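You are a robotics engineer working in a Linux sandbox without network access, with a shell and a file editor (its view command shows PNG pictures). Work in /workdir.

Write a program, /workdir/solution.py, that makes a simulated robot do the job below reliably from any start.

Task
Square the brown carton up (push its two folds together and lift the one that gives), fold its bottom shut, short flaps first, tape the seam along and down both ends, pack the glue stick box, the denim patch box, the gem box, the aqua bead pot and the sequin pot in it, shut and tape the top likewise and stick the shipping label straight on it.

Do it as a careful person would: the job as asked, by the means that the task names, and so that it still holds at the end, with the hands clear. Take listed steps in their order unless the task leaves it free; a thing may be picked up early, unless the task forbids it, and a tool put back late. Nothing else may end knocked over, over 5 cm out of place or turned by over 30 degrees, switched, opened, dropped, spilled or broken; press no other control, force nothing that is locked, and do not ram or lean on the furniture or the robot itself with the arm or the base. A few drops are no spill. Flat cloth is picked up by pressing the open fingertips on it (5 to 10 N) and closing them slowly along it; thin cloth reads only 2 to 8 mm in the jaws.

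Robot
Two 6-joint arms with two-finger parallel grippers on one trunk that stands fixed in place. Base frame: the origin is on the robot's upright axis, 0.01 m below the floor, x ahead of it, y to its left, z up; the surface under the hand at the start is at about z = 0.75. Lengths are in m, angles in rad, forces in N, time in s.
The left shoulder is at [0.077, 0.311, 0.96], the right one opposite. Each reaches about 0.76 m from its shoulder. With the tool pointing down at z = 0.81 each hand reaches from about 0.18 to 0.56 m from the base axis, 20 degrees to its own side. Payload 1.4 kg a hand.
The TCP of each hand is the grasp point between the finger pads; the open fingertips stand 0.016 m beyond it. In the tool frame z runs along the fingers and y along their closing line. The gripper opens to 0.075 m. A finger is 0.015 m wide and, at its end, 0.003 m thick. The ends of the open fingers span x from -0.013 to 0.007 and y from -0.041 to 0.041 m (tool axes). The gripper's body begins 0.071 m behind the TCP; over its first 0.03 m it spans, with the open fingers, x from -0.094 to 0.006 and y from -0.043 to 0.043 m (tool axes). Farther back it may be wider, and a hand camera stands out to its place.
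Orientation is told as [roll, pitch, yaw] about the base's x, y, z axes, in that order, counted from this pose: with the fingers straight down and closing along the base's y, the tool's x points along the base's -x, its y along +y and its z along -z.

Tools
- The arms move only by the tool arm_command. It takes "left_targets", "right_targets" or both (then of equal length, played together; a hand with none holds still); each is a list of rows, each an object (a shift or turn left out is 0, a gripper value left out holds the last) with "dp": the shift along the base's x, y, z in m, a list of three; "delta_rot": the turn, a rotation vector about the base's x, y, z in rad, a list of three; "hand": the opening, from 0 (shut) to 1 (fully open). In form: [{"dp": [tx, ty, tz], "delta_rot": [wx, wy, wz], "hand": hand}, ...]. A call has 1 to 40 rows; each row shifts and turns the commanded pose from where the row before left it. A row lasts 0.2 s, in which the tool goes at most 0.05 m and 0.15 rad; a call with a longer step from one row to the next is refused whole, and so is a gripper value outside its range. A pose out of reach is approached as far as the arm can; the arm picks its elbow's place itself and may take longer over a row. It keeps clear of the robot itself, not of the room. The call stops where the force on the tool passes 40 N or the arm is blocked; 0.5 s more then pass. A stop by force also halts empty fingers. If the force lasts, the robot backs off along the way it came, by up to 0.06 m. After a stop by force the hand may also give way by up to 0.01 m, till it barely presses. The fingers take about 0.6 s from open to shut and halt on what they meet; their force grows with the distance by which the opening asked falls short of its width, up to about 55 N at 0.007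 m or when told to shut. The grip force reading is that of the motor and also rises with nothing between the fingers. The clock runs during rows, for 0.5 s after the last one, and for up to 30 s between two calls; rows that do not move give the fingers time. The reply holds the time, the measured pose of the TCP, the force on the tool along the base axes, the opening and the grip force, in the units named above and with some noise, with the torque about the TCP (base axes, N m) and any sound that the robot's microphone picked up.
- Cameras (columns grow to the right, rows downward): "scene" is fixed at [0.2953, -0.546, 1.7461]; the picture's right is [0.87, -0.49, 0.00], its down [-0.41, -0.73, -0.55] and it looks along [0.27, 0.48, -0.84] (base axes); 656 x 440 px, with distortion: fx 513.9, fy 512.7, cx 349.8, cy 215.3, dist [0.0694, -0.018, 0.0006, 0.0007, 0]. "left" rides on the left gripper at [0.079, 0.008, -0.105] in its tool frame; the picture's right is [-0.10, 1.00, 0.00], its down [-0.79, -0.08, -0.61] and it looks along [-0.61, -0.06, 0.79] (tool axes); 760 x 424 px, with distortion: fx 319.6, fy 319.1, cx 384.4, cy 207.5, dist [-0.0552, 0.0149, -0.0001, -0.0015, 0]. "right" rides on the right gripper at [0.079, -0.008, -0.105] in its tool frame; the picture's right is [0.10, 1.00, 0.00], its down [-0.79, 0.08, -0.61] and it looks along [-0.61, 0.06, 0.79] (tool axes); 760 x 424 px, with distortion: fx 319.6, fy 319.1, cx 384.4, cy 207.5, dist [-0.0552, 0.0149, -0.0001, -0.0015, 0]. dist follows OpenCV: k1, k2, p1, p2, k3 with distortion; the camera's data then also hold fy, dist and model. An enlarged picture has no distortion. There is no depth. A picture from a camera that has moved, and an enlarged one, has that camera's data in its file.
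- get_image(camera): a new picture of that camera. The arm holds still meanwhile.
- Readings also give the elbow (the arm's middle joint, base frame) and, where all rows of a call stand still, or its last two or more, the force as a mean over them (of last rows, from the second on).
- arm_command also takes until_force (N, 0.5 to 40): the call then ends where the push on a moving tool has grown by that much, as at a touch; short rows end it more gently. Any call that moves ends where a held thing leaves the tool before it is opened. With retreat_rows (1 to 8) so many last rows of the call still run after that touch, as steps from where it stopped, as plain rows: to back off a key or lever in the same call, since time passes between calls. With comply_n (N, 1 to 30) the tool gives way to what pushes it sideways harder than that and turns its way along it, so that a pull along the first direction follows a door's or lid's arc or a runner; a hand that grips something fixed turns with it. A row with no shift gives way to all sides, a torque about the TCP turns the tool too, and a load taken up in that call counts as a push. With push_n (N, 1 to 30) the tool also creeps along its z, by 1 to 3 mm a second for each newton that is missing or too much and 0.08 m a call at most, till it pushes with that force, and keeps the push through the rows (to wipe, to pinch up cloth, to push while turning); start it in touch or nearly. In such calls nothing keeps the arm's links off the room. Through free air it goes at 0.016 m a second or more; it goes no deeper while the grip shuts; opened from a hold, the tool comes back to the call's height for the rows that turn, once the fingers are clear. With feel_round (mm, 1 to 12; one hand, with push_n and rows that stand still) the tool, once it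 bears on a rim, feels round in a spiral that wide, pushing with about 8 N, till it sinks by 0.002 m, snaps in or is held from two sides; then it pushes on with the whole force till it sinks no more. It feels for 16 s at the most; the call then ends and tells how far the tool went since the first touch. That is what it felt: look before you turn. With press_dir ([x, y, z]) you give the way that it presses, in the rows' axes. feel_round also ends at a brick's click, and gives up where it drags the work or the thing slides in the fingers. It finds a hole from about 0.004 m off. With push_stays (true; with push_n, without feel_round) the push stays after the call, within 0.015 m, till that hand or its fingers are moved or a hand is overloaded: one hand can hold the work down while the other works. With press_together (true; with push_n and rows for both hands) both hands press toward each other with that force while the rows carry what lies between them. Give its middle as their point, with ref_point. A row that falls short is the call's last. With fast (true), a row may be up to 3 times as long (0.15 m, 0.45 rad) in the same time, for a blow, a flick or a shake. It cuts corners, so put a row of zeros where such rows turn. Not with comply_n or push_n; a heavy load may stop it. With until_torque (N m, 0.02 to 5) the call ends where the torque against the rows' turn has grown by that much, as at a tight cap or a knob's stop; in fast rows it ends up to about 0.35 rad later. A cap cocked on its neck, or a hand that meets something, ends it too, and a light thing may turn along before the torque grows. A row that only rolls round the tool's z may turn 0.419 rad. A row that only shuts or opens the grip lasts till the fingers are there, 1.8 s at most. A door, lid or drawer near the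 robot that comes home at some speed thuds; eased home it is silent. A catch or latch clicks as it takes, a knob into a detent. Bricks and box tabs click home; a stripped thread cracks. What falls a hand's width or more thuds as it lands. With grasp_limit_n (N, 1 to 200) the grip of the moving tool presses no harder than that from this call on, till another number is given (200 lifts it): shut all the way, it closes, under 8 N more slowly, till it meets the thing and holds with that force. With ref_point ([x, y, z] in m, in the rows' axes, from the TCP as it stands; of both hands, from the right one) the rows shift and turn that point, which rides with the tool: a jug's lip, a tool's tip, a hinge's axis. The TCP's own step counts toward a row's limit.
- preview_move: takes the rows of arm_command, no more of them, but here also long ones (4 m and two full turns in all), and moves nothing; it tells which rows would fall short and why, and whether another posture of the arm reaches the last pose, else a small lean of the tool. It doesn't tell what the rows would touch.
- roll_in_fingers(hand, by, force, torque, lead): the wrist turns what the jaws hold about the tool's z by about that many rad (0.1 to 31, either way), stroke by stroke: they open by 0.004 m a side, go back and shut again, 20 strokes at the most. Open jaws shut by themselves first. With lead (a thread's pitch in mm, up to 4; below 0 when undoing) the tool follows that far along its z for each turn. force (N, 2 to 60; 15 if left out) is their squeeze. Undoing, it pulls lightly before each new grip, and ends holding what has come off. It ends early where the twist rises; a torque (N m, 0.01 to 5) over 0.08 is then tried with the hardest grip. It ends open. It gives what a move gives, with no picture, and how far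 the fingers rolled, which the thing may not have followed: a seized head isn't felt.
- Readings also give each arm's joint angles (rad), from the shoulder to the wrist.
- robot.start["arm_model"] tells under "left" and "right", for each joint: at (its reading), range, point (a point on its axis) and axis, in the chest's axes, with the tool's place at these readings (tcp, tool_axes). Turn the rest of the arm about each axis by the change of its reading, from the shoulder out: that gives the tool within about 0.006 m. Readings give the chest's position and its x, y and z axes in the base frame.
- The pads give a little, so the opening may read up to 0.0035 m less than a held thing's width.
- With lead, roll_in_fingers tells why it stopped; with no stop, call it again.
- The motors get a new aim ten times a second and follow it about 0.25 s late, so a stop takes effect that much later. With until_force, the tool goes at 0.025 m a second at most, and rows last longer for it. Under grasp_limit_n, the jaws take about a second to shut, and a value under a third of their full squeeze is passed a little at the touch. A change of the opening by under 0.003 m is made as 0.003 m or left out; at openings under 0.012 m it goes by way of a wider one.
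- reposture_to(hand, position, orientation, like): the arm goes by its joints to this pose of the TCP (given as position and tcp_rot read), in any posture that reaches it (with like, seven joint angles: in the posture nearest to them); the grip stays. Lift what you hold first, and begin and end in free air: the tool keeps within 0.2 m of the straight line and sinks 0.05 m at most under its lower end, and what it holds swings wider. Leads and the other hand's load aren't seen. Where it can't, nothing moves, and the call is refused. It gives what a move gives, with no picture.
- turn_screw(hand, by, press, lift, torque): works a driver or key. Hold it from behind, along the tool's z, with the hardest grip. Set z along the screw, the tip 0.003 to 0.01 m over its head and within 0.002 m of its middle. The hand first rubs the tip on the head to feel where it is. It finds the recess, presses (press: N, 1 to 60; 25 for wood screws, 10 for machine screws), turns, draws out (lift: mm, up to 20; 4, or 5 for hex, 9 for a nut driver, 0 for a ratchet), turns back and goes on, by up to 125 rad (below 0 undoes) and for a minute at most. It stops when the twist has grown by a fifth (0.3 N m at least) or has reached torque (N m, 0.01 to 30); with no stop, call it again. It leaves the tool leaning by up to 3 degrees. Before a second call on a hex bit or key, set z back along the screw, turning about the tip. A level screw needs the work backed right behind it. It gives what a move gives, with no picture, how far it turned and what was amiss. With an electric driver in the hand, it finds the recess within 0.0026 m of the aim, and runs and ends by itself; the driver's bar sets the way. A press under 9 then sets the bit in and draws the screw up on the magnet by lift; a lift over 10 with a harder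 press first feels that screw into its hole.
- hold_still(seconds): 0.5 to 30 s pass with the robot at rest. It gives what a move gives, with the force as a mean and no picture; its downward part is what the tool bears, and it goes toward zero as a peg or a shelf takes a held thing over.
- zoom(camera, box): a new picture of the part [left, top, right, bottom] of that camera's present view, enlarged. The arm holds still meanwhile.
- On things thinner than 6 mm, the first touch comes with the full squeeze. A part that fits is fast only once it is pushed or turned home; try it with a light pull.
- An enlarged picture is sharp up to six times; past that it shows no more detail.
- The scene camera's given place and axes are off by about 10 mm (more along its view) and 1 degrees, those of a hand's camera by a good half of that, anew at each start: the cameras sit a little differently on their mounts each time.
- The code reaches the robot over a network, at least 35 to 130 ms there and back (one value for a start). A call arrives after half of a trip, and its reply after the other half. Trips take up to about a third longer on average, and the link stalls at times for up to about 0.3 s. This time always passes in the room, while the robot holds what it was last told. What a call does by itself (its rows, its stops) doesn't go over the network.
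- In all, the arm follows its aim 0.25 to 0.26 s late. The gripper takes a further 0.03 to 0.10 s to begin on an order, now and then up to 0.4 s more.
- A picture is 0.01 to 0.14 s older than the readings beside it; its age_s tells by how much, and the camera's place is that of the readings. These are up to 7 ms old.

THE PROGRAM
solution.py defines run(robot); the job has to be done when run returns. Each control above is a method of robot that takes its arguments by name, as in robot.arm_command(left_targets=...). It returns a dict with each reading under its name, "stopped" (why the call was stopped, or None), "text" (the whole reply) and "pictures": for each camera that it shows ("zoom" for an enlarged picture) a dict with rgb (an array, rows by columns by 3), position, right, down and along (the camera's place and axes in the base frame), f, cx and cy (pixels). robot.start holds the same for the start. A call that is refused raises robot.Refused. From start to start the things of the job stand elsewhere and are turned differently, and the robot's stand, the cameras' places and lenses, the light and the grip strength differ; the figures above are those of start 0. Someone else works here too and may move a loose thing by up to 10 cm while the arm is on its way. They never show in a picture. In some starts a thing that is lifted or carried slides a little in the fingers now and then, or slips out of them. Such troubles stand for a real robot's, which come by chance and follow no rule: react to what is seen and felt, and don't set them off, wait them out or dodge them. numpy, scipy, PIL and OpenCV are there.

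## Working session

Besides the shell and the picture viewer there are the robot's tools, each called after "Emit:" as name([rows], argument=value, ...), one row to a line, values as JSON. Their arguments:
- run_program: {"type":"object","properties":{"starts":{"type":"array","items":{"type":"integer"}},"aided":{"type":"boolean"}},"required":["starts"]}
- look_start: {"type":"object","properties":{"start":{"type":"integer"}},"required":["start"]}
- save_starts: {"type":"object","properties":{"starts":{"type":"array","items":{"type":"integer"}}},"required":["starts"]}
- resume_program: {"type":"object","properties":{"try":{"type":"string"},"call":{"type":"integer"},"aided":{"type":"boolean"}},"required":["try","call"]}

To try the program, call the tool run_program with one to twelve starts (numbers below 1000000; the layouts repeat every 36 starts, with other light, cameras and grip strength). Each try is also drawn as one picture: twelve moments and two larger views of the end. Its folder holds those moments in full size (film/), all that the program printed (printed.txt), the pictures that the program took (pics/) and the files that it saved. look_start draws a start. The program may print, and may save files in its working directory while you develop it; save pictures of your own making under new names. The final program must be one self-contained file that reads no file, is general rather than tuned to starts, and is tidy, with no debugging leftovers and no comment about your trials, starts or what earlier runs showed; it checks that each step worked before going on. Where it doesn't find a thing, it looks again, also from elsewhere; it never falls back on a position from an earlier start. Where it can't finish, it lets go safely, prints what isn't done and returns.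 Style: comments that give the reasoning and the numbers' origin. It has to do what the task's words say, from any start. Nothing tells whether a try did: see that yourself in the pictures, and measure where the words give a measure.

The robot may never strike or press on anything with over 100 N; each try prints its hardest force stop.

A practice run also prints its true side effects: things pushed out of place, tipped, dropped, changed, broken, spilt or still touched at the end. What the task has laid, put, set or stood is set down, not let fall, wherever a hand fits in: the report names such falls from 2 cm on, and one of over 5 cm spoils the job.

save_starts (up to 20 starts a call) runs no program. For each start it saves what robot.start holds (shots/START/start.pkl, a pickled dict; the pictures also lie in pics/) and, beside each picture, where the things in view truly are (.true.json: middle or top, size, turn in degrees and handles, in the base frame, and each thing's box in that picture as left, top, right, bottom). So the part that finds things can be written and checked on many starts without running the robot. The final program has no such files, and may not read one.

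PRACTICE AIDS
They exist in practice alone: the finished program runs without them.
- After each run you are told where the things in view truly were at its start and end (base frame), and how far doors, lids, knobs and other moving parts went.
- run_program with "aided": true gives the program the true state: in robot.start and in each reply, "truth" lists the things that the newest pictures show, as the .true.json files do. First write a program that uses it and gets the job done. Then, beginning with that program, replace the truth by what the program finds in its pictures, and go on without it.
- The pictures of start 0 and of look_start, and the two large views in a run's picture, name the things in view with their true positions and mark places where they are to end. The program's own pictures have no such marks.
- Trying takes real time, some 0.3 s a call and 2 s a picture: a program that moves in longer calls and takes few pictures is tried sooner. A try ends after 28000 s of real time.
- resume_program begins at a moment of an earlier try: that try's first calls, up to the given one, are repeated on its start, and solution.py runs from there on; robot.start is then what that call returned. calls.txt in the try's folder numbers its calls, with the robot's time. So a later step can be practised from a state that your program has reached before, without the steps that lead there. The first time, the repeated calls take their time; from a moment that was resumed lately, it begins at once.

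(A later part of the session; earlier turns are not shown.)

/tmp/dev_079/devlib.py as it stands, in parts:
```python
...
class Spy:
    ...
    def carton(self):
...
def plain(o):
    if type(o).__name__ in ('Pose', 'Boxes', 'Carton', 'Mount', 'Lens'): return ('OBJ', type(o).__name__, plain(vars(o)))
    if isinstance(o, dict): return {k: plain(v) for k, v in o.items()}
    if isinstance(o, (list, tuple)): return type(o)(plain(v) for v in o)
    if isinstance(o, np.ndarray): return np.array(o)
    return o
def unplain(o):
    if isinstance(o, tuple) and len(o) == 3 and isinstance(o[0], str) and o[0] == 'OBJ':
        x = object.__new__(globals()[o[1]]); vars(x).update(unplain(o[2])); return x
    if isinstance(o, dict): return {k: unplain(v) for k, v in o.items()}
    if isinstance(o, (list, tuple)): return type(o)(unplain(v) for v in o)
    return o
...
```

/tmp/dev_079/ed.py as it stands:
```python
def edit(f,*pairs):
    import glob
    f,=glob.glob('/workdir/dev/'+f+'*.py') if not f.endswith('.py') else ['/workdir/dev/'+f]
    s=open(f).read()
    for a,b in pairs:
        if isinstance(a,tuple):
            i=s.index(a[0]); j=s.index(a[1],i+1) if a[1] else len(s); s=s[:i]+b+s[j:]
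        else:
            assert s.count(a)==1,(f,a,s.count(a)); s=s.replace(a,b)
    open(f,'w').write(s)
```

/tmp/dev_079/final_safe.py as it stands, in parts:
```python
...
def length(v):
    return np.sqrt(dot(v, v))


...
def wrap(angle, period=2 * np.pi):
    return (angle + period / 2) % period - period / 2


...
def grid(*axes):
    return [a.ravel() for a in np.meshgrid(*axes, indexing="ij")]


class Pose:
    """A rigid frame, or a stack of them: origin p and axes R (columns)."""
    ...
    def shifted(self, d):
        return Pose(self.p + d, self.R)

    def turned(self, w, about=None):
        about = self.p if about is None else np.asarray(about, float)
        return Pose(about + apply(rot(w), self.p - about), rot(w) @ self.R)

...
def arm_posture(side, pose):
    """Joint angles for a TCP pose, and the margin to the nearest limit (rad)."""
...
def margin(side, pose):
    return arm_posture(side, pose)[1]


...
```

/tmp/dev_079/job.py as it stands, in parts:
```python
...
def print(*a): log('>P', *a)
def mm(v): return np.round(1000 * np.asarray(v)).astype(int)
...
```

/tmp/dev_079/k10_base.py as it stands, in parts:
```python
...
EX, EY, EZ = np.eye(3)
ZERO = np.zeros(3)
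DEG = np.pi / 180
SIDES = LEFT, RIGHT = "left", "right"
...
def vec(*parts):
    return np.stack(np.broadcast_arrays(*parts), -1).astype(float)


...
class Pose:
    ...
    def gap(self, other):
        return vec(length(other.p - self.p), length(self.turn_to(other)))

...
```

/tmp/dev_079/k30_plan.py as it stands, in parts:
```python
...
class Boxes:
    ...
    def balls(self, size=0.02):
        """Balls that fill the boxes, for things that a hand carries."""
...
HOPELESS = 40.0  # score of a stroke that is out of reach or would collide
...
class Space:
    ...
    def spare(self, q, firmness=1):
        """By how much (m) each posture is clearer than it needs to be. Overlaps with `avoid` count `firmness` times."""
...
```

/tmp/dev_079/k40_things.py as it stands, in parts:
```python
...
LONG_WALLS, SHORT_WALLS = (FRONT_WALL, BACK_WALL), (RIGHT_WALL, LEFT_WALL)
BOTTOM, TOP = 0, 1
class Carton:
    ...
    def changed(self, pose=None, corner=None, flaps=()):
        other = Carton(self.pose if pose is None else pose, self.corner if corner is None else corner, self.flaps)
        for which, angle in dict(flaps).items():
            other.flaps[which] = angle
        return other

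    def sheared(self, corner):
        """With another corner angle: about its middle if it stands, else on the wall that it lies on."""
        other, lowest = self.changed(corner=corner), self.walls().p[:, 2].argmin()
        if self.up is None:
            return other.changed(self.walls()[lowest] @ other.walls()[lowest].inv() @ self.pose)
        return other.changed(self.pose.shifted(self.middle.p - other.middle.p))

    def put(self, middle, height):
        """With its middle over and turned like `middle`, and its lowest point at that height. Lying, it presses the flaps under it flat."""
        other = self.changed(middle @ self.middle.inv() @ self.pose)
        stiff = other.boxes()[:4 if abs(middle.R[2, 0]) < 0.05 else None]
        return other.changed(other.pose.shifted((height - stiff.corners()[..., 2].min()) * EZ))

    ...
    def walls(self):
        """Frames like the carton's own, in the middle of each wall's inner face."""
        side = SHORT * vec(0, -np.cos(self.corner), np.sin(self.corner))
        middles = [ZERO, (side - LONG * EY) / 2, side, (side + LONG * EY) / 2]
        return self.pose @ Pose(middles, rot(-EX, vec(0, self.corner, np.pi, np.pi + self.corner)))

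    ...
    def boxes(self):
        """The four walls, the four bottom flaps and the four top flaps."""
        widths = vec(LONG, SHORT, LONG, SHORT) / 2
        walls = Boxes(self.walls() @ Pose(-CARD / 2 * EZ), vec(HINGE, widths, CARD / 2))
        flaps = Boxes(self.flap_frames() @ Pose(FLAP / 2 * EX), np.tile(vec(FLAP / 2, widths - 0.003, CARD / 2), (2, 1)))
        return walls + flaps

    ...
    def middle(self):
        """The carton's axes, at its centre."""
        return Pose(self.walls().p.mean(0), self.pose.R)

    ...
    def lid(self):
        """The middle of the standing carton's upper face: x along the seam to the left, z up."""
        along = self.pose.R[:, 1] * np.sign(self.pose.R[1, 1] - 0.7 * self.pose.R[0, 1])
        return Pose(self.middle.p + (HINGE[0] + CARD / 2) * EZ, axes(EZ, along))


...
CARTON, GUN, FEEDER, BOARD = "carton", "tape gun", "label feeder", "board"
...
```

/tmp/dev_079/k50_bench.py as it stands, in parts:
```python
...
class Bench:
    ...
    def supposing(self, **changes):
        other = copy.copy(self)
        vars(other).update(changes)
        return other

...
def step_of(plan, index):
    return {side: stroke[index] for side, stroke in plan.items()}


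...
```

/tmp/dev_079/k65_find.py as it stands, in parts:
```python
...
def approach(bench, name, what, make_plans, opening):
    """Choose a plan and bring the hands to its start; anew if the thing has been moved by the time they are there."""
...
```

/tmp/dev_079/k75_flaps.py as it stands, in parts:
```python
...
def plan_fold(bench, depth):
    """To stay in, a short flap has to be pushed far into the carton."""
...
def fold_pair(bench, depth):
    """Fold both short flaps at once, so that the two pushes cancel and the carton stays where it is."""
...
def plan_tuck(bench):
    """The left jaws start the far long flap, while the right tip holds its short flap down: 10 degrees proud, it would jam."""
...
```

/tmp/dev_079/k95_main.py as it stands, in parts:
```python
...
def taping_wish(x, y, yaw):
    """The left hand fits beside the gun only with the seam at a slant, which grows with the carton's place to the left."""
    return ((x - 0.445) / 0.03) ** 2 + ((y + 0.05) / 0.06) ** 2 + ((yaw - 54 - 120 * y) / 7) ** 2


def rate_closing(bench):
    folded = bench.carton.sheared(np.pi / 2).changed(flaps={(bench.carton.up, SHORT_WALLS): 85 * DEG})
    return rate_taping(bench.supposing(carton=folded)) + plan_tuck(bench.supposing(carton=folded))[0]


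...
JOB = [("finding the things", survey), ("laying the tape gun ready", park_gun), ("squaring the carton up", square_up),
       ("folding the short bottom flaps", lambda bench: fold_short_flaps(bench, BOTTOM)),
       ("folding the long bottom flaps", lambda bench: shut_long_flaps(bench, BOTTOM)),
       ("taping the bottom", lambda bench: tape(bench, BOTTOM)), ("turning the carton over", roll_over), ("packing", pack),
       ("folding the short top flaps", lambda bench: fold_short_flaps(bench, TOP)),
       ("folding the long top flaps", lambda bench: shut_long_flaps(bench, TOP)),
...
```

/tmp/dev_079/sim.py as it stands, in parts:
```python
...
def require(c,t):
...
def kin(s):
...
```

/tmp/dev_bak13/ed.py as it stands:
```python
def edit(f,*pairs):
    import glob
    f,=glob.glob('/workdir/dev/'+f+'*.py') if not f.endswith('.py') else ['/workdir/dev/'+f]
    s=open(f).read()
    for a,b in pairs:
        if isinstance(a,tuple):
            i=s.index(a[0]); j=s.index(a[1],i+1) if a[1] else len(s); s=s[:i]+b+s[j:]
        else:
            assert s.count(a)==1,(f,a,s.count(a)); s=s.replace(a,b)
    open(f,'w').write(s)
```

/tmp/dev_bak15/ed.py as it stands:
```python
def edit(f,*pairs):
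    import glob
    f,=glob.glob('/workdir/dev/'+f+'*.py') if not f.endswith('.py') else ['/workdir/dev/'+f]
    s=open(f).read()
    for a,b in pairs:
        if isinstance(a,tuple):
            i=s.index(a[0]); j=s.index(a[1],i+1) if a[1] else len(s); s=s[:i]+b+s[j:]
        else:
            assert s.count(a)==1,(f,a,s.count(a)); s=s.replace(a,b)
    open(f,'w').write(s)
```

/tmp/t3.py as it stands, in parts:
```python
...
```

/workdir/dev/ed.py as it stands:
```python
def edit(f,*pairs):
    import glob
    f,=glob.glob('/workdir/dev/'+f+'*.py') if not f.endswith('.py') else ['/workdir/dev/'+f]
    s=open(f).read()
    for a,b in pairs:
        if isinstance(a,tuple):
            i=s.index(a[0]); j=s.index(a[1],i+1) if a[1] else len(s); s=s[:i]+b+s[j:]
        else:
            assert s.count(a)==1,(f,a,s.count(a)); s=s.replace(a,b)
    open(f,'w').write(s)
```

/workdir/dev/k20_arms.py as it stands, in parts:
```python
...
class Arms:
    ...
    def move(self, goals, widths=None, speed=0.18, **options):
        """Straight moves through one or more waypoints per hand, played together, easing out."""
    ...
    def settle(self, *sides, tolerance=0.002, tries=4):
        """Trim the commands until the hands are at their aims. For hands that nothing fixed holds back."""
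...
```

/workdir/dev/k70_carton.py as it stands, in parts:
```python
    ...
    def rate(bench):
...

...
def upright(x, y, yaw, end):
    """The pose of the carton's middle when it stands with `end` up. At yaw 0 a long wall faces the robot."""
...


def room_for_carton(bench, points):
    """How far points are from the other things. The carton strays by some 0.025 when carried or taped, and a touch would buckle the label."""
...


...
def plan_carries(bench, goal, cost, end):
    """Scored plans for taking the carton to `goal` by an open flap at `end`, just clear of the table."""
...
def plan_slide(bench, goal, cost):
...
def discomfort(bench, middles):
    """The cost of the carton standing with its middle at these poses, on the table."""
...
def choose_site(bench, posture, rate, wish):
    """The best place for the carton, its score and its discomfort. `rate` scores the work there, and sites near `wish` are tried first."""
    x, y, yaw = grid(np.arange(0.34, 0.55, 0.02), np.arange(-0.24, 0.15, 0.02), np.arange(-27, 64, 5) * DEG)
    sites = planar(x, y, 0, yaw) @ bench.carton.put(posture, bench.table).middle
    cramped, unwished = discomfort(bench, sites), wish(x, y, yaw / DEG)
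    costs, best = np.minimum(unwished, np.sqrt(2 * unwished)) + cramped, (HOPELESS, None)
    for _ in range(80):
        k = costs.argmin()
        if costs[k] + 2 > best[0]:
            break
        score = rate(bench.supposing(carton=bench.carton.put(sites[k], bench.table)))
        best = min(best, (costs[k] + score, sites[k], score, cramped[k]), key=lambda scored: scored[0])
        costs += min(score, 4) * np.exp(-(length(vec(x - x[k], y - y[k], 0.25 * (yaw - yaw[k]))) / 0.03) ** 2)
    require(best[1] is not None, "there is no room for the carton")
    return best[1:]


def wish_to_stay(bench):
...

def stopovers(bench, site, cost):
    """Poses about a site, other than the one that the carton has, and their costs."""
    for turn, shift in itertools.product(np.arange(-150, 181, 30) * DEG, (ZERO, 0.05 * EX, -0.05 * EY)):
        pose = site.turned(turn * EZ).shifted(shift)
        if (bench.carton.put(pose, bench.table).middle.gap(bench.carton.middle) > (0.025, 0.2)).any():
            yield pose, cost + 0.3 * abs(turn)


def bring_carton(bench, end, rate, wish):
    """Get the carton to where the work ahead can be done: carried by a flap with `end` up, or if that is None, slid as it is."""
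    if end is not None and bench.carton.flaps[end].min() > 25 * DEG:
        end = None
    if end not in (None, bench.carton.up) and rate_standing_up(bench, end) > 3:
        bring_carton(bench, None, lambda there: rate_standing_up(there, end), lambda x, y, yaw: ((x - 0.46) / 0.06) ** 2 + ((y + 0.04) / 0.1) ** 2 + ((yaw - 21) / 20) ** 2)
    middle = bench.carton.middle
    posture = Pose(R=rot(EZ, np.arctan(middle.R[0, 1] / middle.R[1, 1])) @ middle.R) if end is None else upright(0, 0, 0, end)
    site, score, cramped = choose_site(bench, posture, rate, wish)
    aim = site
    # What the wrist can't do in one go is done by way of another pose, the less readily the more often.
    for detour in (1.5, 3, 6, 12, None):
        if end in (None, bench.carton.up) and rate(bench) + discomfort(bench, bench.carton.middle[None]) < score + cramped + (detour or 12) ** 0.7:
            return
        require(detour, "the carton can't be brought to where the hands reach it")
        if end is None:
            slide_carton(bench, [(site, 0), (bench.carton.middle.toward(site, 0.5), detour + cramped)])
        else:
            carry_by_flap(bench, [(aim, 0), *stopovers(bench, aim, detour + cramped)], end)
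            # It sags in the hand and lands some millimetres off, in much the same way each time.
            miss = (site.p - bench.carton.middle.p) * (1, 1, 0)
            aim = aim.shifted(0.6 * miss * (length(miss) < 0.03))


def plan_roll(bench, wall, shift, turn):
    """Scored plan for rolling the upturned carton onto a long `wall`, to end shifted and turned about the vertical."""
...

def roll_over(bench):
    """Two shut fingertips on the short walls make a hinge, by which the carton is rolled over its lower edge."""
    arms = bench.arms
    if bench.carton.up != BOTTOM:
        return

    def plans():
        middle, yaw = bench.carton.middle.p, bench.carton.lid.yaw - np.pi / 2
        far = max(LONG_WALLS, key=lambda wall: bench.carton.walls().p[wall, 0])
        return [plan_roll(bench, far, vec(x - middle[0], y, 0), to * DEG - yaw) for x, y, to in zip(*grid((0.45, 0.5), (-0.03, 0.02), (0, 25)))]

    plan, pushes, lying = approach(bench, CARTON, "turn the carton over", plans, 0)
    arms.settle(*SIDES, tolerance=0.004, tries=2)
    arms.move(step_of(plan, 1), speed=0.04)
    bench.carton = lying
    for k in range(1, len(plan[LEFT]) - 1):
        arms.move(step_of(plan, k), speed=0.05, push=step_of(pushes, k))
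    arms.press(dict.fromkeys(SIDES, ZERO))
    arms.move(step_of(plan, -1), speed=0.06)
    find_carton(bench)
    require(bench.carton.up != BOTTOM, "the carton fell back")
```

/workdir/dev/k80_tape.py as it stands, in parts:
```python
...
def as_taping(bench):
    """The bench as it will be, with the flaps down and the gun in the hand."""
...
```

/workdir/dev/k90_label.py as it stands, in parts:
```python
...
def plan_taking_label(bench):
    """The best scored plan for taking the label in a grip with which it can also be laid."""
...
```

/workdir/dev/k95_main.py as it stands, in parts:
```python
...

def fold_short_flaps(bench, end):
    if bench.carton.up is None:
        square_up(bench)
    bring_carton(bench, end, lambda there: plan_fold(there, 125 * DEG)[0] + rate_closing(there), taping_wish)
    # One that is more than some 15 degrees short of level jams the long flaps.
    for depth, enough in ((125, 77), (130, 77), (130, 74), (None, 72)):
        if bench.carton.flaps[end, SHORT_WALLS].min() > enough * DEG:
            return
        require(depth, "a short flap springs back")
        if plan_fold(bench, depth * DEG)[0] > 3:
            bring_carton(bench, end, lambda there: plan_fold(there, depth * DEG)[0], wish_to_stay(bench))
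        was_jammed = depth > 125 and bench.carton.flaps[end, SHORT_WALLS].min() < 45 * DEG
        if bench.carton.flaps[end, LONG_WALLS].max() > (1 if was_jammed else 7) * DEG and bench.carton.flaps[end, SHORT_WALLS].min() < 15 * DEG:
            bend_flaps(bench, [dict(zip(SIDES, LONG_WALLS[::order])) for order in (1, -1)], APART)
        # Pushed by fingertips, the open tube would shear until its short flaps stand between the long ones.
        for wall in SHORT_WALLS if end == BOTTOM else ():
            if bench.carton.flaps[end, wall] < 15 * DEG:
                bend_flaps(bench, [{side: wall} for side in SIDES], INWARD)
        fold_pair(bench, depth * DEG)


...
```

```bash
cd /workdir; grep -h "^11 \|^16 \|^13 " /tmp/sim_old.txt /tmp/sim.txt | sed -E 's/(pack|press|shut|take-tape|bend|park)[a-z-]*:[012]\.[0-9] ?//g' | sort -n -s -k1,1; cat >> /tmp/t3.py <<'E'
E
cat > /tmp/t6.py <<'E'
exec(open('/tmp/t3.py').read().split('for a in sys')[0])
_c=carry_by_flap
def carry_by_flap(b,g,e):
    _c(b,g,e); OUT.append(f'->{mm(b.carton.middle.p[:2])} {b.carton.lid.yaw/DEG-90:.0f}')
z=int(sys.argv[1])
for s in map(int,sys.argv[2:]):
    b=kin(s); OUT=[f'feeder {mm(b.places[FEEDER].p[:2])}']
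    try:
        for k,(what,step) in list(enumerate(JOB))[1:z+1]:
            step(b); OUT.append(f'{mm(b.carton.middle.p[:2])}|')
            pickle.dump(plain({k:v for k,v in vars(b).items() if k not in('arms','robot')}),open(f'/tmp/k{s}_{k}.pkl','wb'))
    except Failed as e: OUT.append(f'FAILED {e}')
    print(s,*OUT,flush=True)
E
export OMP_NUM_THREADS=1 OPENBLAS_NUM_THREADS=1; (python3 /tmp/t6.py 9 11 & python3 /tmp/t6.py 9 16; wait) | sed -E 's/(pack|press|shut|take-tape|bend|park)[a-z-]*:[012]\.[0-9] ?//g'
```

```text
11 | squar-up:2.3 | slide:1.8 carry:0.9 carry:0.3 fold-short-flaps:2.2 (0.44,-0.04,33)| carry:0.4 fold-long-flap:0.3 (0.44,-0.04,48)| tape-seam:1.8 | turn-over:2.3 | carry:0.7 (0.42,-0.00,38)| T629 cpu49
11 | squar-up:2.3 | slide:1.8 carry:3.8 carry:4.3! carry:7.3! carry:13.3! FAILED the carton can't be brought to where the hands reach it T162 cpu79
13 | squar-up:2.0 | carry:1.5 carry:0.3 fold-short-flaps:0.5 (0.44,-0.08,28)| carry:0.4 fold-long-flap:0.3 (0.44,-0.04,48)| tape-seam:1.5 | turn-over:2.2 | carry:0.7 (0.42,-0.00,38)| T611 cpu47
13 | squar-up:2.0 | carry:1.5 carry:0.3 fold-short-flaps:0.5 (0.44,-0.08,28)| carry:0.4 fold-long-flap:0.3 (0.44,-0.04,48)| tape-seam:1.5 | turn-over:2.2 | carry:0.7 (0.42,-0.00,38)| carry:0.1 fold-short-flaps:2.0 | fold-long-flap:0.3 (0.44,-0.04,48)| tape-seam:0.8 | take-label:4.6! stick-label-on:1.0 | | T984 cpu70
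16 | squar-up:1.8 | slide:1.4 carry:0.9 carry:0.3 fold-short-flaps:0.5 (0.44,-0.08,28)| carry:0.4 fold-long-flap:0.3 (0.44,-0.04,48)| tape-seam:1.8 | turn-over:2.2 | carry:0.7 (0.42,-0.00,38)| T629 cpu46
16 | squar-up:1.8 | slide:1.4 carry:0.9 fold-short-flaps:7.0! (0.48,-0.06,43)| fold-long-flap:0.4 (0.48,-0.06,43)| tape-seam:0.9 | turn-over:2.1 | carry:0.7 (0.42,-0.00,38)| carry:0.1 fold-short-flaps:2.0 | fold-long-flap:0.3 (0.44,-0.04,48)| tape-seam:2.7 | take-label:0.8 stick-label-on:0.9 | | T985 cpu150
16 feeder [ 640 -258] [390 -62]| squar-up:1.8 [389 -48]| <site [460 -40] 23 s0.7 c0.0 n1 1s> slide:1.4 <site [480 -60] 43 s3.0 c0.1 n15 25s> carry:0.9 ->[480 -60] 43 fold-short-flaps:7.0! [480 -60]| <site [440 -40] 48 s2.2 c0.0 n1 1s> fold-long-flap:0.4 [480 -60]| tape-seam:0.9 [480 -60]| turn-over:2.1 [500 -40]| <site [420   0] 38 s1.5 c0.0 n1 1s> carry:0.7 ->[420   0] 38 [420   0]| <site [440 -40] 48 s4.9 c0.0 n9 15s> carry:0.1 ->[440 -40] 48 fold-short-flaps:2.0 [440 -40]| <site [440 -40] 48 s3.0 c0.0 n3 3s> fold-long-flap:0.3 [440 -40]|
11 feeder [ 632 -196] [378  40]| squar-up:2.3 [377  54]| <site [460   0] 23 s0.7 c0.0 n1 1s> slide:1.8 <site [ 400 -220] 23 s2.9 c0.3 n40 75s> carry:3.8 ->[ 400 -220] -7 carry:4.3! ->[ 400 -270] -7 carry:7.3! ->[ 400 -220] -7 carry:13.3! ->[ 400 -270] -7 FAILED the carton can't be brought to where the hands reach it
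```

```bash
cd /workdir; cat > /tmp/t7.py <<'E'
exec(open('/tmp/t3.py').read().split('for a in sys')[0])
def load(s,k):
    b=kin(s); vars(b).update(unplain(pickle.load(open(f'/tmp/k{s}_{k}.pkl','rb')))); return b
_b=best_stroke
def best_stroke(sp,st,cost):
    i,sc=_b(sp,st,cost)
    if VERB: print('  ',sp[0].side,round(float(sc),1),'cost',np.round(np.broadcast_to(cost,len(st))[i],1),'margin',np.round(margin(sp[0].side,st[i]),2),'spare',mm([s.spare(arm_posture(s.side,p)[0]) for s,p in zip(sp,st[i])]))
    return i,sc
VERB=1
E
cat > /tmp/t8.py <<'E'
exec(open('/tmp/t7.py').read())
b=load(16,2); print(b.carton.corner/DEG)
b.carton=b.carton.put(upright(0.48,-0.06,43*DEG,0),b.table)
print(plan_fold(b,125*DEG)[0])
print(plan_fold(b.supposing(carton=b.carton.changed(flaps={(0,SHORT_WALLS):30*DEG})),125*DEG)[0])
b=load(16,3); print(mm(b.carton.middle.p),b.carton.corner/DEG)
print(plan_fold(b.supposing(carton=b.carton.changed(flaps={(0,SHORT_WALLS):30*DEG})),125*DEG)[0])
E
python3 /tmp/t8.py
```

```text
90.0
   left 0.2 cost 0.2 margin [0.68 0.91 1.12 1.12 0.98 0.85 0.74 0.63] spare [34 19 23 28 29 23 19 16]
   right 4.2 cost 0.6 margin [0.18 0.31 0.46 0.56 0.66 0.76 0.84 0.91] spare [ 14   5   7  13  12  -2  -9 -10]
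   right 1.3 cost 0.5 margin [0.13 0.18 0.27 0.34 0.37 0.39 0.38 0.36] spare [ 4  6 10 16 14  7  2 -1]
   left 0.3 cost 0.3 margin [0.46 0.67 0.86 1.04 1.19 1.18 1.07 0.97] spare [33 24 27 29 28 16  9 12]
1.6127802049256688
   left 0.1 cost 0.1 margin [1.08 0.9  0.78 0.66 0.55 0.44 0.34 0.24] spare [38 22 26 22 18 15 14 14]
   right 6.9 cost 0.4 margin [0.23 0.44 0.53 0.61 0.69 0.76 0.83 0.87] spare [ 27  12  18  15   4  -5 -14 -14]
   right 0.5 cost 0.5 margin [0.24 0.3  0.35 0.41 0.48 0.55 0.62 0.68] spare [23  8 11 16 21 18 14 14]
   left 12.4 cost 1.6 margin [0.15 0.18 0.19 0.21 0.22 0.23 0.24 0.25] spare [ 38  26  11  -1  -9 -14 -16 -18]
7.003786839298821
[480 -60 876] 90.0
   left 0.1 cost 0.1 margin [1.08 0.9  0.78 0.66 0.55 0.44 0.34 0.24] spare [38 22 26 22 18 15 14 14]
   right 6.9 cost 0.4 margin [0.23 0.44 0.53 0.61 0.69 0.76 0.83 0.87] spare [ 27  12  18  15   4  -5 -14 -14]
   right 0.5 cost 0.5 margin [0.24 0.3  0.35 0.41 0.48 0.55 0.62 0.68] spare [23  8 11 16 21 18 14 14]
   left 12.4 cost 1.6 margin [0.15 0.18 0.19 0.21 0.22 0.23 0.24 0.25] spare [ 38  26  11  -1  -9 -14 -16 -18]
7.003786839298873
```

```bash
cd /workdir && cat > /tmp/e.py <<'E'
exec(open('/workdir/dev/ed.py').read())
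edit('k95',
('lambda there: plan_fold(there, 125 * DEG)[0] + rate_closing(there)','lambda there: min(plan_fold(there, 125 * DEG)[0], 4) + rate_closing(there)'),
('''        if plan_fold(bench, depth * DEG)[0] > 3:
            bring_carton(bench, end, lambda there: plan_fold(there, depth * DEG)[0], wish_to_stay(bench))
''','''        make_room_for_folding(bench, depth * DEG, 3)
'''),
('''        fold_pair(bench, depth * DEG)''','''        make_room_for_folding(bench, depth * DEG, 4.5)
        fold_pair(bench, depth * DEG)'''),
('''def fold_short_flaps(''','''def make_room_for_folding(bench, depth, enough):
    if plan_fold(bench, depth)[0] > enough:
        bring_carton(bench, bench.carton.up, lambda there: plan_fold(there, depth)[0], wish_to_stay(bench))


def fold_short_flaps('''))
edit('k70',
('np.sqrt(2 * unwished)','np.sqrt(3 * unwished)'),
('''        if end is None:
            slide_carton''','''        if end is None or end == bench.carton.up and detour > 1.5 and min(score for score, _ in plan_carries(bench, aim, 0, end)) > plan_slide(bench, site, 3)[0]:
            slide_carton'''))
E
python3 /tmp/e.py; cat > /tmp/t8.py <<'E'
exec(open('/tmp/t7.py').read())
b=load(11,2)
b.carton=b.carton.put(upright(0.4,-0.22,-7*DEG,0),b.table); g=upright(0.4,-0.22,23*DEG,0)
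print([s for s,_ in plan_carries(b,g,0,0)],plan_slide(b,g,0)[0])
b=load(16,9); b.carton=b.carton.changed(flaps={1:np.pi/2}); b.places[FEEDER]=kin(13).places[FEEDER]; print(mm(b.places[FEEDER].p),b.places[FEEDER].yaw/DEG); b.places[FEEDER]=Pose(vec(*b.places[FEEDER].p[:2],b.table),b.places[FEEDER].R); plan_taking_label(b)
E
python3 /tmp/t8.py
```

```text
   left 0.7 cost 0.6 margin [0.64 0.86 0.8  0.86 0.87 0.85 0.8  0.86 0.65] spare [11  2  2  2  2  2  2  2 11]
   right 0.2 cost 0.1 margin [0.39 0.59 0.53 0.52 0.5  0.47 0.43 0.5  0.29] spare [9 2 2 2 2 2 2 2 9]
   left 0.8 cost 0.7 margin [1.23 1.15 1.19 1.11 1.05 1.02 1.03] spare [19 19  3 10  8  3 21]
   right 0.8 cost 0.7 margin [0.5  0.67 0.69 0.69 0.69 0.7  0.55] spare [22 20  4  9  9  2 18]
   right 0.8 cost 0.7 margin [0.5  0.67 0.69 0.69 0.69 0.7  0.55] spare [22 20  4  9  9  2 18]
   left 0.8 cost 0.7 margin [1.23 1.15 1.19 1.11 1.05 1.02 1.03] spare [19 19  3 10  8  3 21]
[np.float64(0.693349476142009), np.float64(0.23831718536596952)] 1.6060711599837503
[ 622 -329  731] -4.0
   right 40.0 cost 1.5 margin [ 0.22  0.25  0.24 -0.37 -0.37 -0.42 -0.45 -0.47 -0.48 -0.66] spare [-49 -47  17  29  22   4 -14 -25 -25 -17]
   right 2.7 cost 1.0 margin [0.16 0.26 0.37 0.58 0.58 0.55 0.53 0.53 0.52 0.46] spare [22 12 26 26 22 21 16  2 -6  6]
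   right 40.0 cost 1.5 margin [ 0.22  0.25  0.24 -0.73 -0.73 -0.84 -0.91 -0.95 -0.96 -0.79] spare [-49 -47  17  35  31  30  26  12   3  24]
   right 1.5 cost 1.2 margin [0.27 0.33 0.32 0.56 0.52 0.52 0.53 0.52 0.48 0.46] spare [15 11 26 29 32 29 22  9  0 10]
   right 40.0 cost 1.5 margin [ 0.22  0.25  0.24 -0.5  -0.5  -0.57 -0.61 -0.63 -0.64 -0.87] spare [-49 -47  17  28  22   4 -14 -25 -25 -17]
   right 5.4 cost 1.0 margin [0.16 0.26 0.37 0.66 0.66 0.63 0.61 0.6  0.6  0.54] spare [ 22  12  26  25  22  20  16  -1 -11  -3]
   right 40.0 cost 1.5 margin [ 0.22  0.25  0.24 -1.02 -1.02 -1.03 -0.95 -0.91 -0.9  -0.52] spare [-49 -47  17  32  30  29  26  12   3  24]
   right 1.8 cost 1.2 margin [0.27 0.33 0.32 0.53 0.49 0.49 0.47 0.41 0.36 0.42] spare [15 11 26 36 32 29 22  8 -2 11]
   right 40.0 cost 1.5 margin [ 0.22  0.25  0.24 -0.26 -0.26 -0.3  -0.33 -0.34 -0.35 -0.48] spare [-49 -47  17  30  22   4 -14 -25 -25 -17]
   right 1.3 cost 1.0 margin [0.16 0.26 0.37 0.51 0.51 0.48 0.46 0.46 0.45 0.4 ] spare [22 12 26 26 23 23 22 10  2 17]
   right 40.0 cost 1.5 margin [ 0.22  0.25  0.24 -0.49 -0.49 -0.58 -0.64 -0.67 -0.68 -1.04] spare [-49 -47  17  37  32  30  26  12   3  24]
   right 11.1 cost 0.5 margin [0.01 0.14 0.39 0.35 0.35 0.32 0.31 0.31 0.31 0.28] spare [ 26  15  28  28  29  27  26  12   5 -14]
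```

```bash
cd /workdir && cat > /tmp/e.py <<'E'
exec(open('/workdir/dev/ed.py').read())
edit('k70',
(' or end == bench.carton.up and detour > 1.5 and min(score for score, _ in plan_carries(bench, aim, 0, end)) > plan_slide(bench, site, 3)[0]',''),
(('def stopovers','def bring_carton'),'''def goals_about(bench, site, detour):
    """Poses and their costs: the site, either way round, and as a detour the poses near it that the carton doesn't have already."""
    for turn, shift in itertools.product(np.arange(0, 360, 30) * DEG, (ZERO, 0.05 * EX, -0.05 * EY)):
        pose, askew = site.turned(turn * EZ).shifted(shift), abs(wrap(turn, np.pi))
        if askew + length(shift) < 0.01:
            yield pose, 0
        elif (bench.carton.put(pose, bench.table).middle.gap(bench.carton.middle) > (0.025, 0.2)).any():
            yield pose, detour + 0.3 * askew


'''),
('[(aim, 0), *stopovers(bench, aim, detour + cramped)]','list(goals_about(bench, aim, detour + cramped))'))
E
python3 /tmp/e.py; dev/S 0,12 11 16 13 1 15 20 | sed -E 's/[a-z-]*:[01]\.[0-9] ?/./g'
```

```text
1 ..| push-flat:2.1 squar-up:2.1 | slide:2.3 ....fold-short-flaps:2.3 (0.44,-0.04,33)| ....(0.44,-0.04,48)| ..| turn-over:2.3 | .......(0.42,-0.00,38)| .fold-short-flaps:2.9 | ...(0.46,-0.00,48)| ..| take-label:3.9 ...| .| T1006 cpu113
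11 ..| squar-up:2.3 | .carry:2.0 ...(0.40,-0.22,23)| ...(0.40,-0.22,23)| ..| turn-over:44.8! FAILED there is no way to turn the carton over T415 cpu102
13 ..| squar-up:2.0 | .....(0.44,-0.08,28)| ....(0.44,-0.04,48)| ..| turn-over:2.2 | .......(0.42,-0.00,38)| .fold-short-flaps:2.0 | ...(0.44,-0.04,48)| ..| take-label:4.6! ...| .| T984 cpu70
15 ..| squar-up:2.0 | .....fold-short-flaps:2.2 (0.48,0.02,38)| ....(0.48,0.02,53)| ..| turn-over:2.5 | .......(0.42,-0.00,38)| carry:2.0 .| ...(0.40,-0.22,23)| ..| .....| .| T1045 cpu239
16 ..| .| ......(0.48,-0.06,23)| ....(0.44,-0.04,48)| ..| turn-over:2.2 | .......(0.42,-0.00,38)| .fold-short-flaps:2.0 | ...(0.44,-0.04,48)| .tape-seam:2.7 | ....| .| T1007 cpu78
20 ..| .| carry:2.1 ....(0.44,-0.06,28)| ....(0.44,-0.04,48)| ..| turn-over:2.3 | .......(0.42,-0.00,38)| ..| ...(0.42,-0.10,38)| ..| ....| .| T990 cpu90
```

```bash
cd /workdir && cat > /tmp/t8.py <<'E'
exec(open('/tmp/t7.py').read()); VERB=0
b=load(11,2)
def parts(b):
    folded = b.supposing(carton=b.carton.sheared(np.pi / 2).changed(flaps={(b.carton.up, SHORT_WALLS): 85 * DEG}))
    return np.round([plan_fold(b,125*DEG)[0]]+[p(as_taping(folded))[0] for p in (plan_first_end, plan_straddle, plan_pin)]+[plan_tuck(folded)[0]],1)
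for x,y,yaw in [(0.44,-0.04,48),(0.44,-0.02,48),(0.44,0,48),(0.44,0,53),(0.46,0,48),(0.46,0,53),(0.46,0.02,53),(0.48,0.02,53),(0.44,0.02,48),(0.42,-0.04,43),(0.42,-0.06,38),(0.4,-0.22,23)]:
    t=b.supposing(carton=b.carton.put(upright(x,y,yaw*DEG,0),b.table))
    print(x,y,yaw,parts(t),'wish',round(taping_wish(x,y,yaw),1),np.round(discomfort(t,t.carton.middle[None]),1),mm(room_for_carton(t,t.carton.boxes().balls(0.03)[:,:3]).min()))
E
python3 /tmp/t8.py
```

```text
0.44 -0.04 48 [4.3 0.  0.  1.8 0.3] wish 0.1 [1.9] 13
0.44 -0.02 48 [4.3 0.  0.  5.6 0.5] wish 0.5 [0.1] 28
0.44 0 48 [4.8 0.  0.  5.1 0.5] wish 1.5 [0.] 44
0.44 0 53 [5.1 0.  0.  6.7 0.6] wish 0.7 [0.] 35
0.46 0 48 [7.4 0.  0.  1.3 0.3] wish 1.7 [0.1] 26
0.46 0 53 [2.4 0.  0.  0.8 1.8] wish 1.0 [0.8] 19
0.46 0.02 53 [9.7 0.  0.  1.1 1.8] wish 1.8 [0.] 34
0.48 0.02 53 [9.7 0.4 0.  0.7 0.7] wish 3.0 [0.2] 26
0.44 0.02 48 [5.4 0.  0.  9.1 0.5] wish 2.8 [0.] 54
0.42 -0.04 43 [ 4.   0.   0.  15.7  0.5] wish 1.5 [0.] 32
0.42 -0.06 38 [2.3 0.  0.  5.6 0.4] wish 2.3 [2.2] 12
0.4 -0.22 23 [0.6 0.  0.2 1.4 0.7] wish 10.7 [0.3] 23
```

```bash
cd /workdir && cat > /tmp/e.py <<'E'
exec(open('/workdir/dev/ed.py').read())
edit('k70',
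(('    costs, best = np.minimum(unwished','    require(best[1]'),'''    costs, doubt, best = np.minimum(unwished, np.sqrt(3 * unwished)) + cramped, np.zeros(len(sites)), (HOPELESS, None)
    for _ in range(80):
        k = (costs + doubt).argmin()
        if costs[k] + doubt[k] + 2 > best[0]:
            break
        score = rate(bench.supposing(carton=bench.carton.put(sites[k], bench.table)))
        best = min(best, (costs[k] + doubt[k] / 2 + score, sites[k], score, cramped[k]), key=lambda scored: scored[0])
        # Its neighbours will hardly be better.
        doubt += min(score, 4) * np.exp(-(length(vec(x - x[k], y - y[k], 0.25 * (yaw - yaw[k]))) / 0.03) ** 2)
'''),
(('def roll_over(bench):','    arms.settle(*SIDES, tolerance=0.004, tries=2)\n    arms.move(step_of(plan, 1), speed=0.04)\n    bench.carton = lying'),'''def plan_rolls(bench):
    middle, yaw = bench.carton.middle.p, bench.carton.lid.yaw - np.pi / 2
    far = max(LONG_WALLS, key=lambda wall: bench.carton.walls().p[wall, 0])
    return [plan_roll(bench, far, vec(x - middle[0], y, 0), to * DEG - yaw) for x, y, to in zip(*grid((0.45, 0.5), (-0.03, 0.02), (0, 25)))]


def rate_rolling(bench):
    return min(score for score, _ in plan_rolls(bench))


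def roll_over(bench):
    """Two shut fingertips on the short walls make a hinge, by which the carton is rolled over its lower edge."""
    arms = bench.arms
    if bench.carton.up != BOTTOM:
        return
    if rate_rolling(bench) > 5:
        bring_carton(bench, None, rate_rolling, lambda x, y, yaw: ((x - 0.45) / 0.04) ** 2 + (y / 0.06) ** 2 + ((yaw - 38) / 15) ** 2)
    plan, pushes, lying = approach(bench, CARTON, "turn the carton over", lambda: plan_rolls(bench), 0)
'''))
E
python3 /tmp/e.py; grep -h "turn the carton over [0-9]" runs/07[02389]_start*/log.txt | awk '{print $NF}' | sort -n | tail -12 | tr '\n' ' '; grep -h "take the label [0-9]" runs/07[02389]_start*/log.txt | awk '{print $NF}' | sort -n | tail -12 | tr '\n' ' '; dev/S 0,12 11 15 0 9 | sed -E 's/[a-z-]*:[01]\.[0-9] ?/./g'
```

```text
3.1 3.2 3.2 3.3 3.3 3.3 3.4 3.5 3.5 3.5 3.6 8.8 1.5 1.7 2.0 2.0 2.1 2.3 2.3 2.5 2.6 2.7 3.1 3.5 0 ..| .| .....(0.44,-0.08,28)| ....(0.44,-0.08,43)| ..| turn-over:2.2 | ......pack-sequi-pot:2.9 (0.40,-0.04,58)| ..| ...(0.44,-0.08,43)| ..| ....| .| T987 cpu70
9 ..| push-flat:2.0 .| .....(0.44,-0.08,23)| ....(0.44,-0.08,43)| ..| turn-over:2.1 | ........(0.42,-0.00,38)| .fold-short-flaps:2.0 | ...(0.44,-0.04,48)| .tape-seam:3.2 | .....| .| T1051 cpu135
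11 ..| squar-up:2.3 | ......(0.44,-0.02,33)| ....(0.44,-0.02,43)| .tape-seam:2.3 | turn-over:2.1 | .......(0.42,-0.00,38)| ..| ...(0.40,-0.22,23)| .tape-seam:2.3 | .....| .| T1052 cpu300
15 ..| squar-up:2.0 | ......(0.44,-0.02,28)| ....(0.44,-0.02,43)| .tape-seam:2.6 | turn-over:2.1 | .......(0.42,0.00,38)| carry:2.0 .| ...(0.40,-0.22,23)| ..| .....| .| T1042 cpu237
```

```bash
cd /workdir && dev/J "LAST=12; SUBST=False" 0; python3 dev/dry.py 2 2>&1 | tail -2
```

```text
> GAVE UP 0
dry calls 1001 worst margin (np.float64(0.006), 104, 'right', array([ 0.246, -0.055,  1.148]))
```

Emit:
run_program(starts=[1019,1023,1018,1021,227,231,220,237,217,242,225,239], aided=true)

```text
start 1019: the program ran to its end; ended at 2369 s after 1100 calls; force stops 0; side effects: none; picture: runs/080_start1019/film.png
truly, at the start (base frame, m): brown carton middle [0.372, 0.126, 0.738], turned -84.0 degrees; glue stick box middle [0.218, 0.349, 0.756], turned 96.0 degrees; brown carton inside top [0.328, 0.121, 0.824], turned -84.0 degrees; denim patch box middle [0.297, 0.358, 0.755], turned 96.0 degrees; gem box middle [0.379, 0.367, 0.757], turned 96.0 degrees; aqua bead pot middle [0.461, 0.331, 0.763], turned 96.0 degrees; sequin pot middle [0.451, 0.421, 0.763], turned 96.0 degrees; shipping label middle [0.61, -0.197, 0.811], turned -84.0 degrees; brown carton back bottom flap middle [0.296, -0.053, 0.747], turned to 0.0 degrees (shut 90.0, open 0.0); order board middle [0.337, 0.362, 0.74], turned 96.0 degrees; brown carton right bottom flap middle [0.304, -0.087, 0.741], turned to -0.0 degrees (shut 90.0, open 0.0); brown carton front bottom flap middle [0.279, 0.116, 0.738], turned to 0.0 degrees (shut 90.0, open 0.0); brown carton back wall middle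 [0.39, -0.043, 0.747], turned to 178.0 degrees (shut 90.0, open 0.0); brown carton left bottom flap middle [0.279, 0.152, 0.745], turned to 0.0 degrees (shut 90.0, open 0.0); brown carton right wall middle [0.393, -0.078, 0.741], turned to 2.0 degrees (shut 90.0, open 0.0); brown carton left wall middle [0.369, 0.161, 0.745], turned to 2.0 degrees (shut 90.0, open 0.0)
truly, at the end (base frame, m): brown carton middle [0.538, 0.108, 0.788], turned -42.0 degrees; shipping label middle [0.428, 0.037, 0.841], turned -130.0 degrees; order board middle [0.336, 0.362, 0.74], turned 96.0 degrees; red tape gun middle [0.397, -0.29, 0.765], turned 5.0 degrees; denim shorts middle [0.49, 0.639, 0.769], its own corners (two of the hem, then the upper outer ends) [[0.484, 0.593, 0.737], [0.612, 0.615, 0.737], [0.6, 0.719, 0.741], [0.45, 0.729, 0.738]], the middle of its top edge [0.563, 0.667, 0.737], 18% lying open; brown carton left wall middle [0.389, 0.125, 0.788], turned to 90.1 degrees (shut 90.0, open 0.0); brown carton left top flap middle [0.421, 0.096, 0.835], turned to 89.9 degrees (shut 90.0, open 0.0)
truly, parts that move: brown carton back bottom flap turns from 90 (shut) to 0 (open) degrees: 0 at the start, -6 to 90.4 on the way, 90 at the end; brown carton right bottom flap turns from 90 (shut) to 0 (open) degrees: -0 at the start, -0.1 to 142.1 on the way, 89.7 at the end; brown carton front bottom flap turns from 90 (shut) to 0 (open) degrees: 0 at the start, -1.5 to 90.4 on the way, 90 at the end; brown carton back wall turns from 90 (shut) to 0 (open) degrees: 178 at the start, 45 to 178 on the way, 89.9 at the end; brown carton left bottom flap turns from 90 (shut) to 0 (open) degrees: 0 at the start, 0 to 152 on the way, 89.7 at the end; brown carton right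 wall turns from 90 (shut) to 0 (open) degrees: 2 at the start, 2 to 135 on the way, 90.1 at the end; brown carton left wall turns from 90 (shut) to 0 (open) degrees: 2 at the start, 2 to 135 on the way, 90.1 at the end; brown carton back top flap turns from 90 (shut) to 0 (open) degrees: 0 at the start, 0 to 90.3 on the way, 90.1 at the end

start 1023: the program ran to its end; ended at 1619 s after 828 calls; force stops 0; side effects: none; picture: runs/080_start1023/film.png
truly, at the start (base frame, m): brown carton middle [0.377, 0.097, 0.739], turned -86.0 degrees; glue stick box middle [0.472, 0.344, 0.757], turned -88.0 degrees; brown carton inside top [0.332, 0.093, 0.826], turned -86.0 degrees; denim patch box middle [0.392, 0.34, 0.756], turned -88.0 degrees; gem box middle [0.31, 0.337, 0.758], turned -88.0 degrees; aqua bead pot middle [0.23, 0.379, 0.764], turned -88.0 degrees; sequin pot middle [0.234, 0.289, 0.764], turned -88.0 degrees; shipping label middle [0.6, -0.207, 0.812], turned -87.0 degrees; brown carton front bottom flap middle [0.283, 0.09, 0.739], turned to 0.0 degrees (shut 90.0, open 0.0); brown carton back bottom flap middle [0.296, -0.08, 0.749], turned to 0.0 degrees (shut 90.0, open 0.0); brown carton left bottom flap middle [0.284, 0.125, 0.746], turned to 0.0 degrees (shut 90.0, open 0.0); order board middle [0.352, 0.339, 0.741], turned -88.0 degrees; brown carton right bottom flap middle [0.303, -0.115, 0.742], turned to -0.0 degrees (shut 90.0, open 0.0); brown carton back wall middle [0.39, -0.073, 0.749], turned to 178.0 degrees (shut 90.0, open 0.0); brown carton left wall middle [0.374, 0.132, 0.746], turned to 2.0 degrees (shut 90.0, open 0.0); brown carton right wall middle [0.392, -0.108, 0.742], turned to 2.0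 degrees (shut 90.0, open 0.0)
truly, at the end (base frame, m): brown carton middle [0.465, -0.064, 0.874], turned -25.0 degrees; glue stick box middle [0.472, 0.344, 0.757], turned -88.0 degrees; brown carton inside top [0.502, 0.014, 0.918], turned -25.0 degrees; denim patch box middle [0.378, 0.338, 0.756], turned -89.0 degrees; gem box middle [0.31, 0.337, 0.758], turned -88.0 degrees; aqua bead pot middle [0.23, 0.379, 0.764], turned -88.0 degrees; sequin pot middle [0.234, 0.289, 0.764], turned -88.0 degrees; shipping label middle [0.601, -0.207, 0.812], turned -87.0 degrees; order board middle [0.352, 0.339, 0.741], turned -88.0 degrees; denim shorts middle [0.508, 0.593, 0.771], its own corners (two of the hem, then the upper outer ends) [[0.5, 0.547, 0.739], [0.629, 0.565, 0.739], [0.62, 0.669, 0.743], [0.471, 0.684, 0.739]], the middle of its top edge [0.581, 0.619, 0.739], 18% lying open; red tape gun middle [0.599, -0.353, 0.783], turned 133.0 degrees; brown carton left wall middle [0.392, 0.066, 0.874], turned to 89.6 degrees (shut 90.0, open 0.0)
truly, parts that move: brown carton front bottom flap turns from 90 (shut) to 0 (open) degrees: 0 at the start, -2.7 to 90.3 on the way, 90.2 at the end; brown carton back bottom flap turns from 90 (shut) to 0 (open) degrees: 0 at the start, -3.9 to 90.3 on the way, 90 at the end; brown carton left bottom flap turns from 90 (shut) to 0 (open) degrees: 0 at the start, 0 to 147.9 on the way, 90 at the end; brown carton right bottom flap turns from 90 (shut) to 0 (open) degrees: -0 at the start, -0.5 to 139.8 on the way, 90 at the end; brown carton back wall turns from 90 (shut) to 0 (open) degrees: 178 at the start, 45 to 178 on the way, 90.4 at the end; brown carton left wall turns from 90 (shut) to 0 (open) degrees: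 2 at the start, 2 to 135 on the way, 89.6 at the end; brown carton right wall turns from 90 (shut) to 0 (open) degrees: 2 at the start, 2 to 135 on the way, 89.6 at the end; brown carton left top flap turns from 90 (shut) to 0 (open) degrees: 0 at the start, 0 to 2.2 on the way, 1 at the end

start 1018: the program ran to its end; ended at 1965 s after 948 calls; force stops 0; side effects: none; picture: runs/080_start1018/film.png
truly, at the start (base frame, m): brown carton middle [0.385, -0.013, 0.748], turned -93.0 degrees; glue stick box middle [0.489, 0.232, 0.766], turned -95.0 degrees; brown carton inside top [0.34, -0.01, 0.834], turned -93.0 degrees; denim patch box middle [0.41, 0.239, 0.765], turned -95.0 degrees; gem box middle [0.328, 0.246, 0.767], turned -95.0 degrees; aqua bead pot middle [0.254, 0.298, 0.773], turned -95.0 degrees; sequin pot middle [0.246, 0.208, 0.773], turned -95.0 degrees; shipping label middle [0.551, -0.361, 0.821], turned -94.0 degrees; brown carton back bottom flap middle [0.281, -0.177, 0.757], turned to 0.0 degrees (shut 90.0, open 0.0); brown carton back wall middle [0.375, -0.182, 0.757], turned to 178.0 degrees (shut 90.0, open 0.0); brown carton front bottom flap middle [0.291, -0.007, 0.748], turned to 0.0 degrees (shut 90.0, open 0.0); brown carton right bottom flap middle [0.283, -0.212, 0.751], turned to -0.0 degrees (shut 90.0, open 0.0); brown carton left bottom flap middle [0.297, 0.028, 0.755], turned to 0.0 degrees (shut 90.0, open 0.0); brown carton left wall middle [0.387, 0.023, 0.755], turned to 2.0 degrees (shut 90.0, open 0.0); brown carton back top flap middle [0.469, -0.187, 0.757], turned to 0.0 degrees (shut 90.0, open 0.0); brown carton front top flap middle [0.478, -0.018, 0.748], turned to 0.0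 degrees (shut 90.0, open 0.0)
truly, at the end (base frame, m): brown carton middle [0.511, -0.021, 0.798], turned -45.0 degrees; shipping label middle [0.42, -0.122, 0.851], turned -134.0 degrees; red tape gun middle [0.339, -0.474, 0.775], turned -6.0 degrees; order board middle [0.37, 0.243, 0.75], turned -95.0 degrees; denim shorts middle [0.574, 0.481, 0.779], its own corners (two of the hem, then the upper outer ends) [[0.561, 0.436, 0.747], [0.692, 0.439, 0.747], [0.695, 0.543, 0.751], [0.548, 0.576, 0.748]], the middle of its top edge [0.651, 0.498, 0.747], 18% lying open; brown carton back wall middle [0.388, -0.143, 0.798], turned to 89.3 degrees (shut 90.0, open 0.0); label feeder middle [0.577, -0.363, 0.783], turned -94.0 degrees; brown carton back top flap middle [0.418, -0.112, 0.849], turned to 90.2 degrees (shut 90.0, open 0.0); brown carton right top flap middle [0.506, -0.137, 0.845], turned to 89.9 degrees (shut 90.0, open 0.0); brown carton right wall middle [0.536, -0.168, 0.798], turned to 90.7 degrees (shut 90.0, open 0.0)
truly, parts that move: brown carton back bottom flap turns from 90 (shut) to 0 (open) degrees: 0 at the start, -10.5 to 90.5 on the way, 90 at the end; brown carton back wall turns from 90 (shut) to 0 (open) degrees: 178 at the start, 45.3 to 178 on the way, 89.3 at the end; brown carton front bottom flap turns from 90 (shut) to 0 (open) degrees: 0 at the start, -3.2 to 90.5 on the way, 90 at the end; brown carton right bottom flap turns from 90 (shut) to 0 (open) degrees: -0 at the start, -0.8 to 148.8 on the way, 89.7 at the end; brown carton left bottom flap turns from 90 (shut) to 0 (open) degrees: 0 at the start, -1.8 to 154.1 on the way, 89.7 at the end; brown carton left wall turns from 90 (shut) to 0 (open) degrees: 2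 at the start, 2 to 134.7 on the way, 90.7 at the end; brown carton back top flap turns from 90 (shut) to 0 (open) degrees: 0 at the start, -0.2 to 90.3 on the way, 90.2 at the end; brown carton front top flap turns from 90 (shut) to 0 (open) degrees: 0 at the start, -8.7 to 90.3 on the way, 89.8 at the end

start 1021: the program ran to its end; ended at 1852 s after 928 calls; force stops 0; side effects: none; picture: runs/080_start1021/film.png
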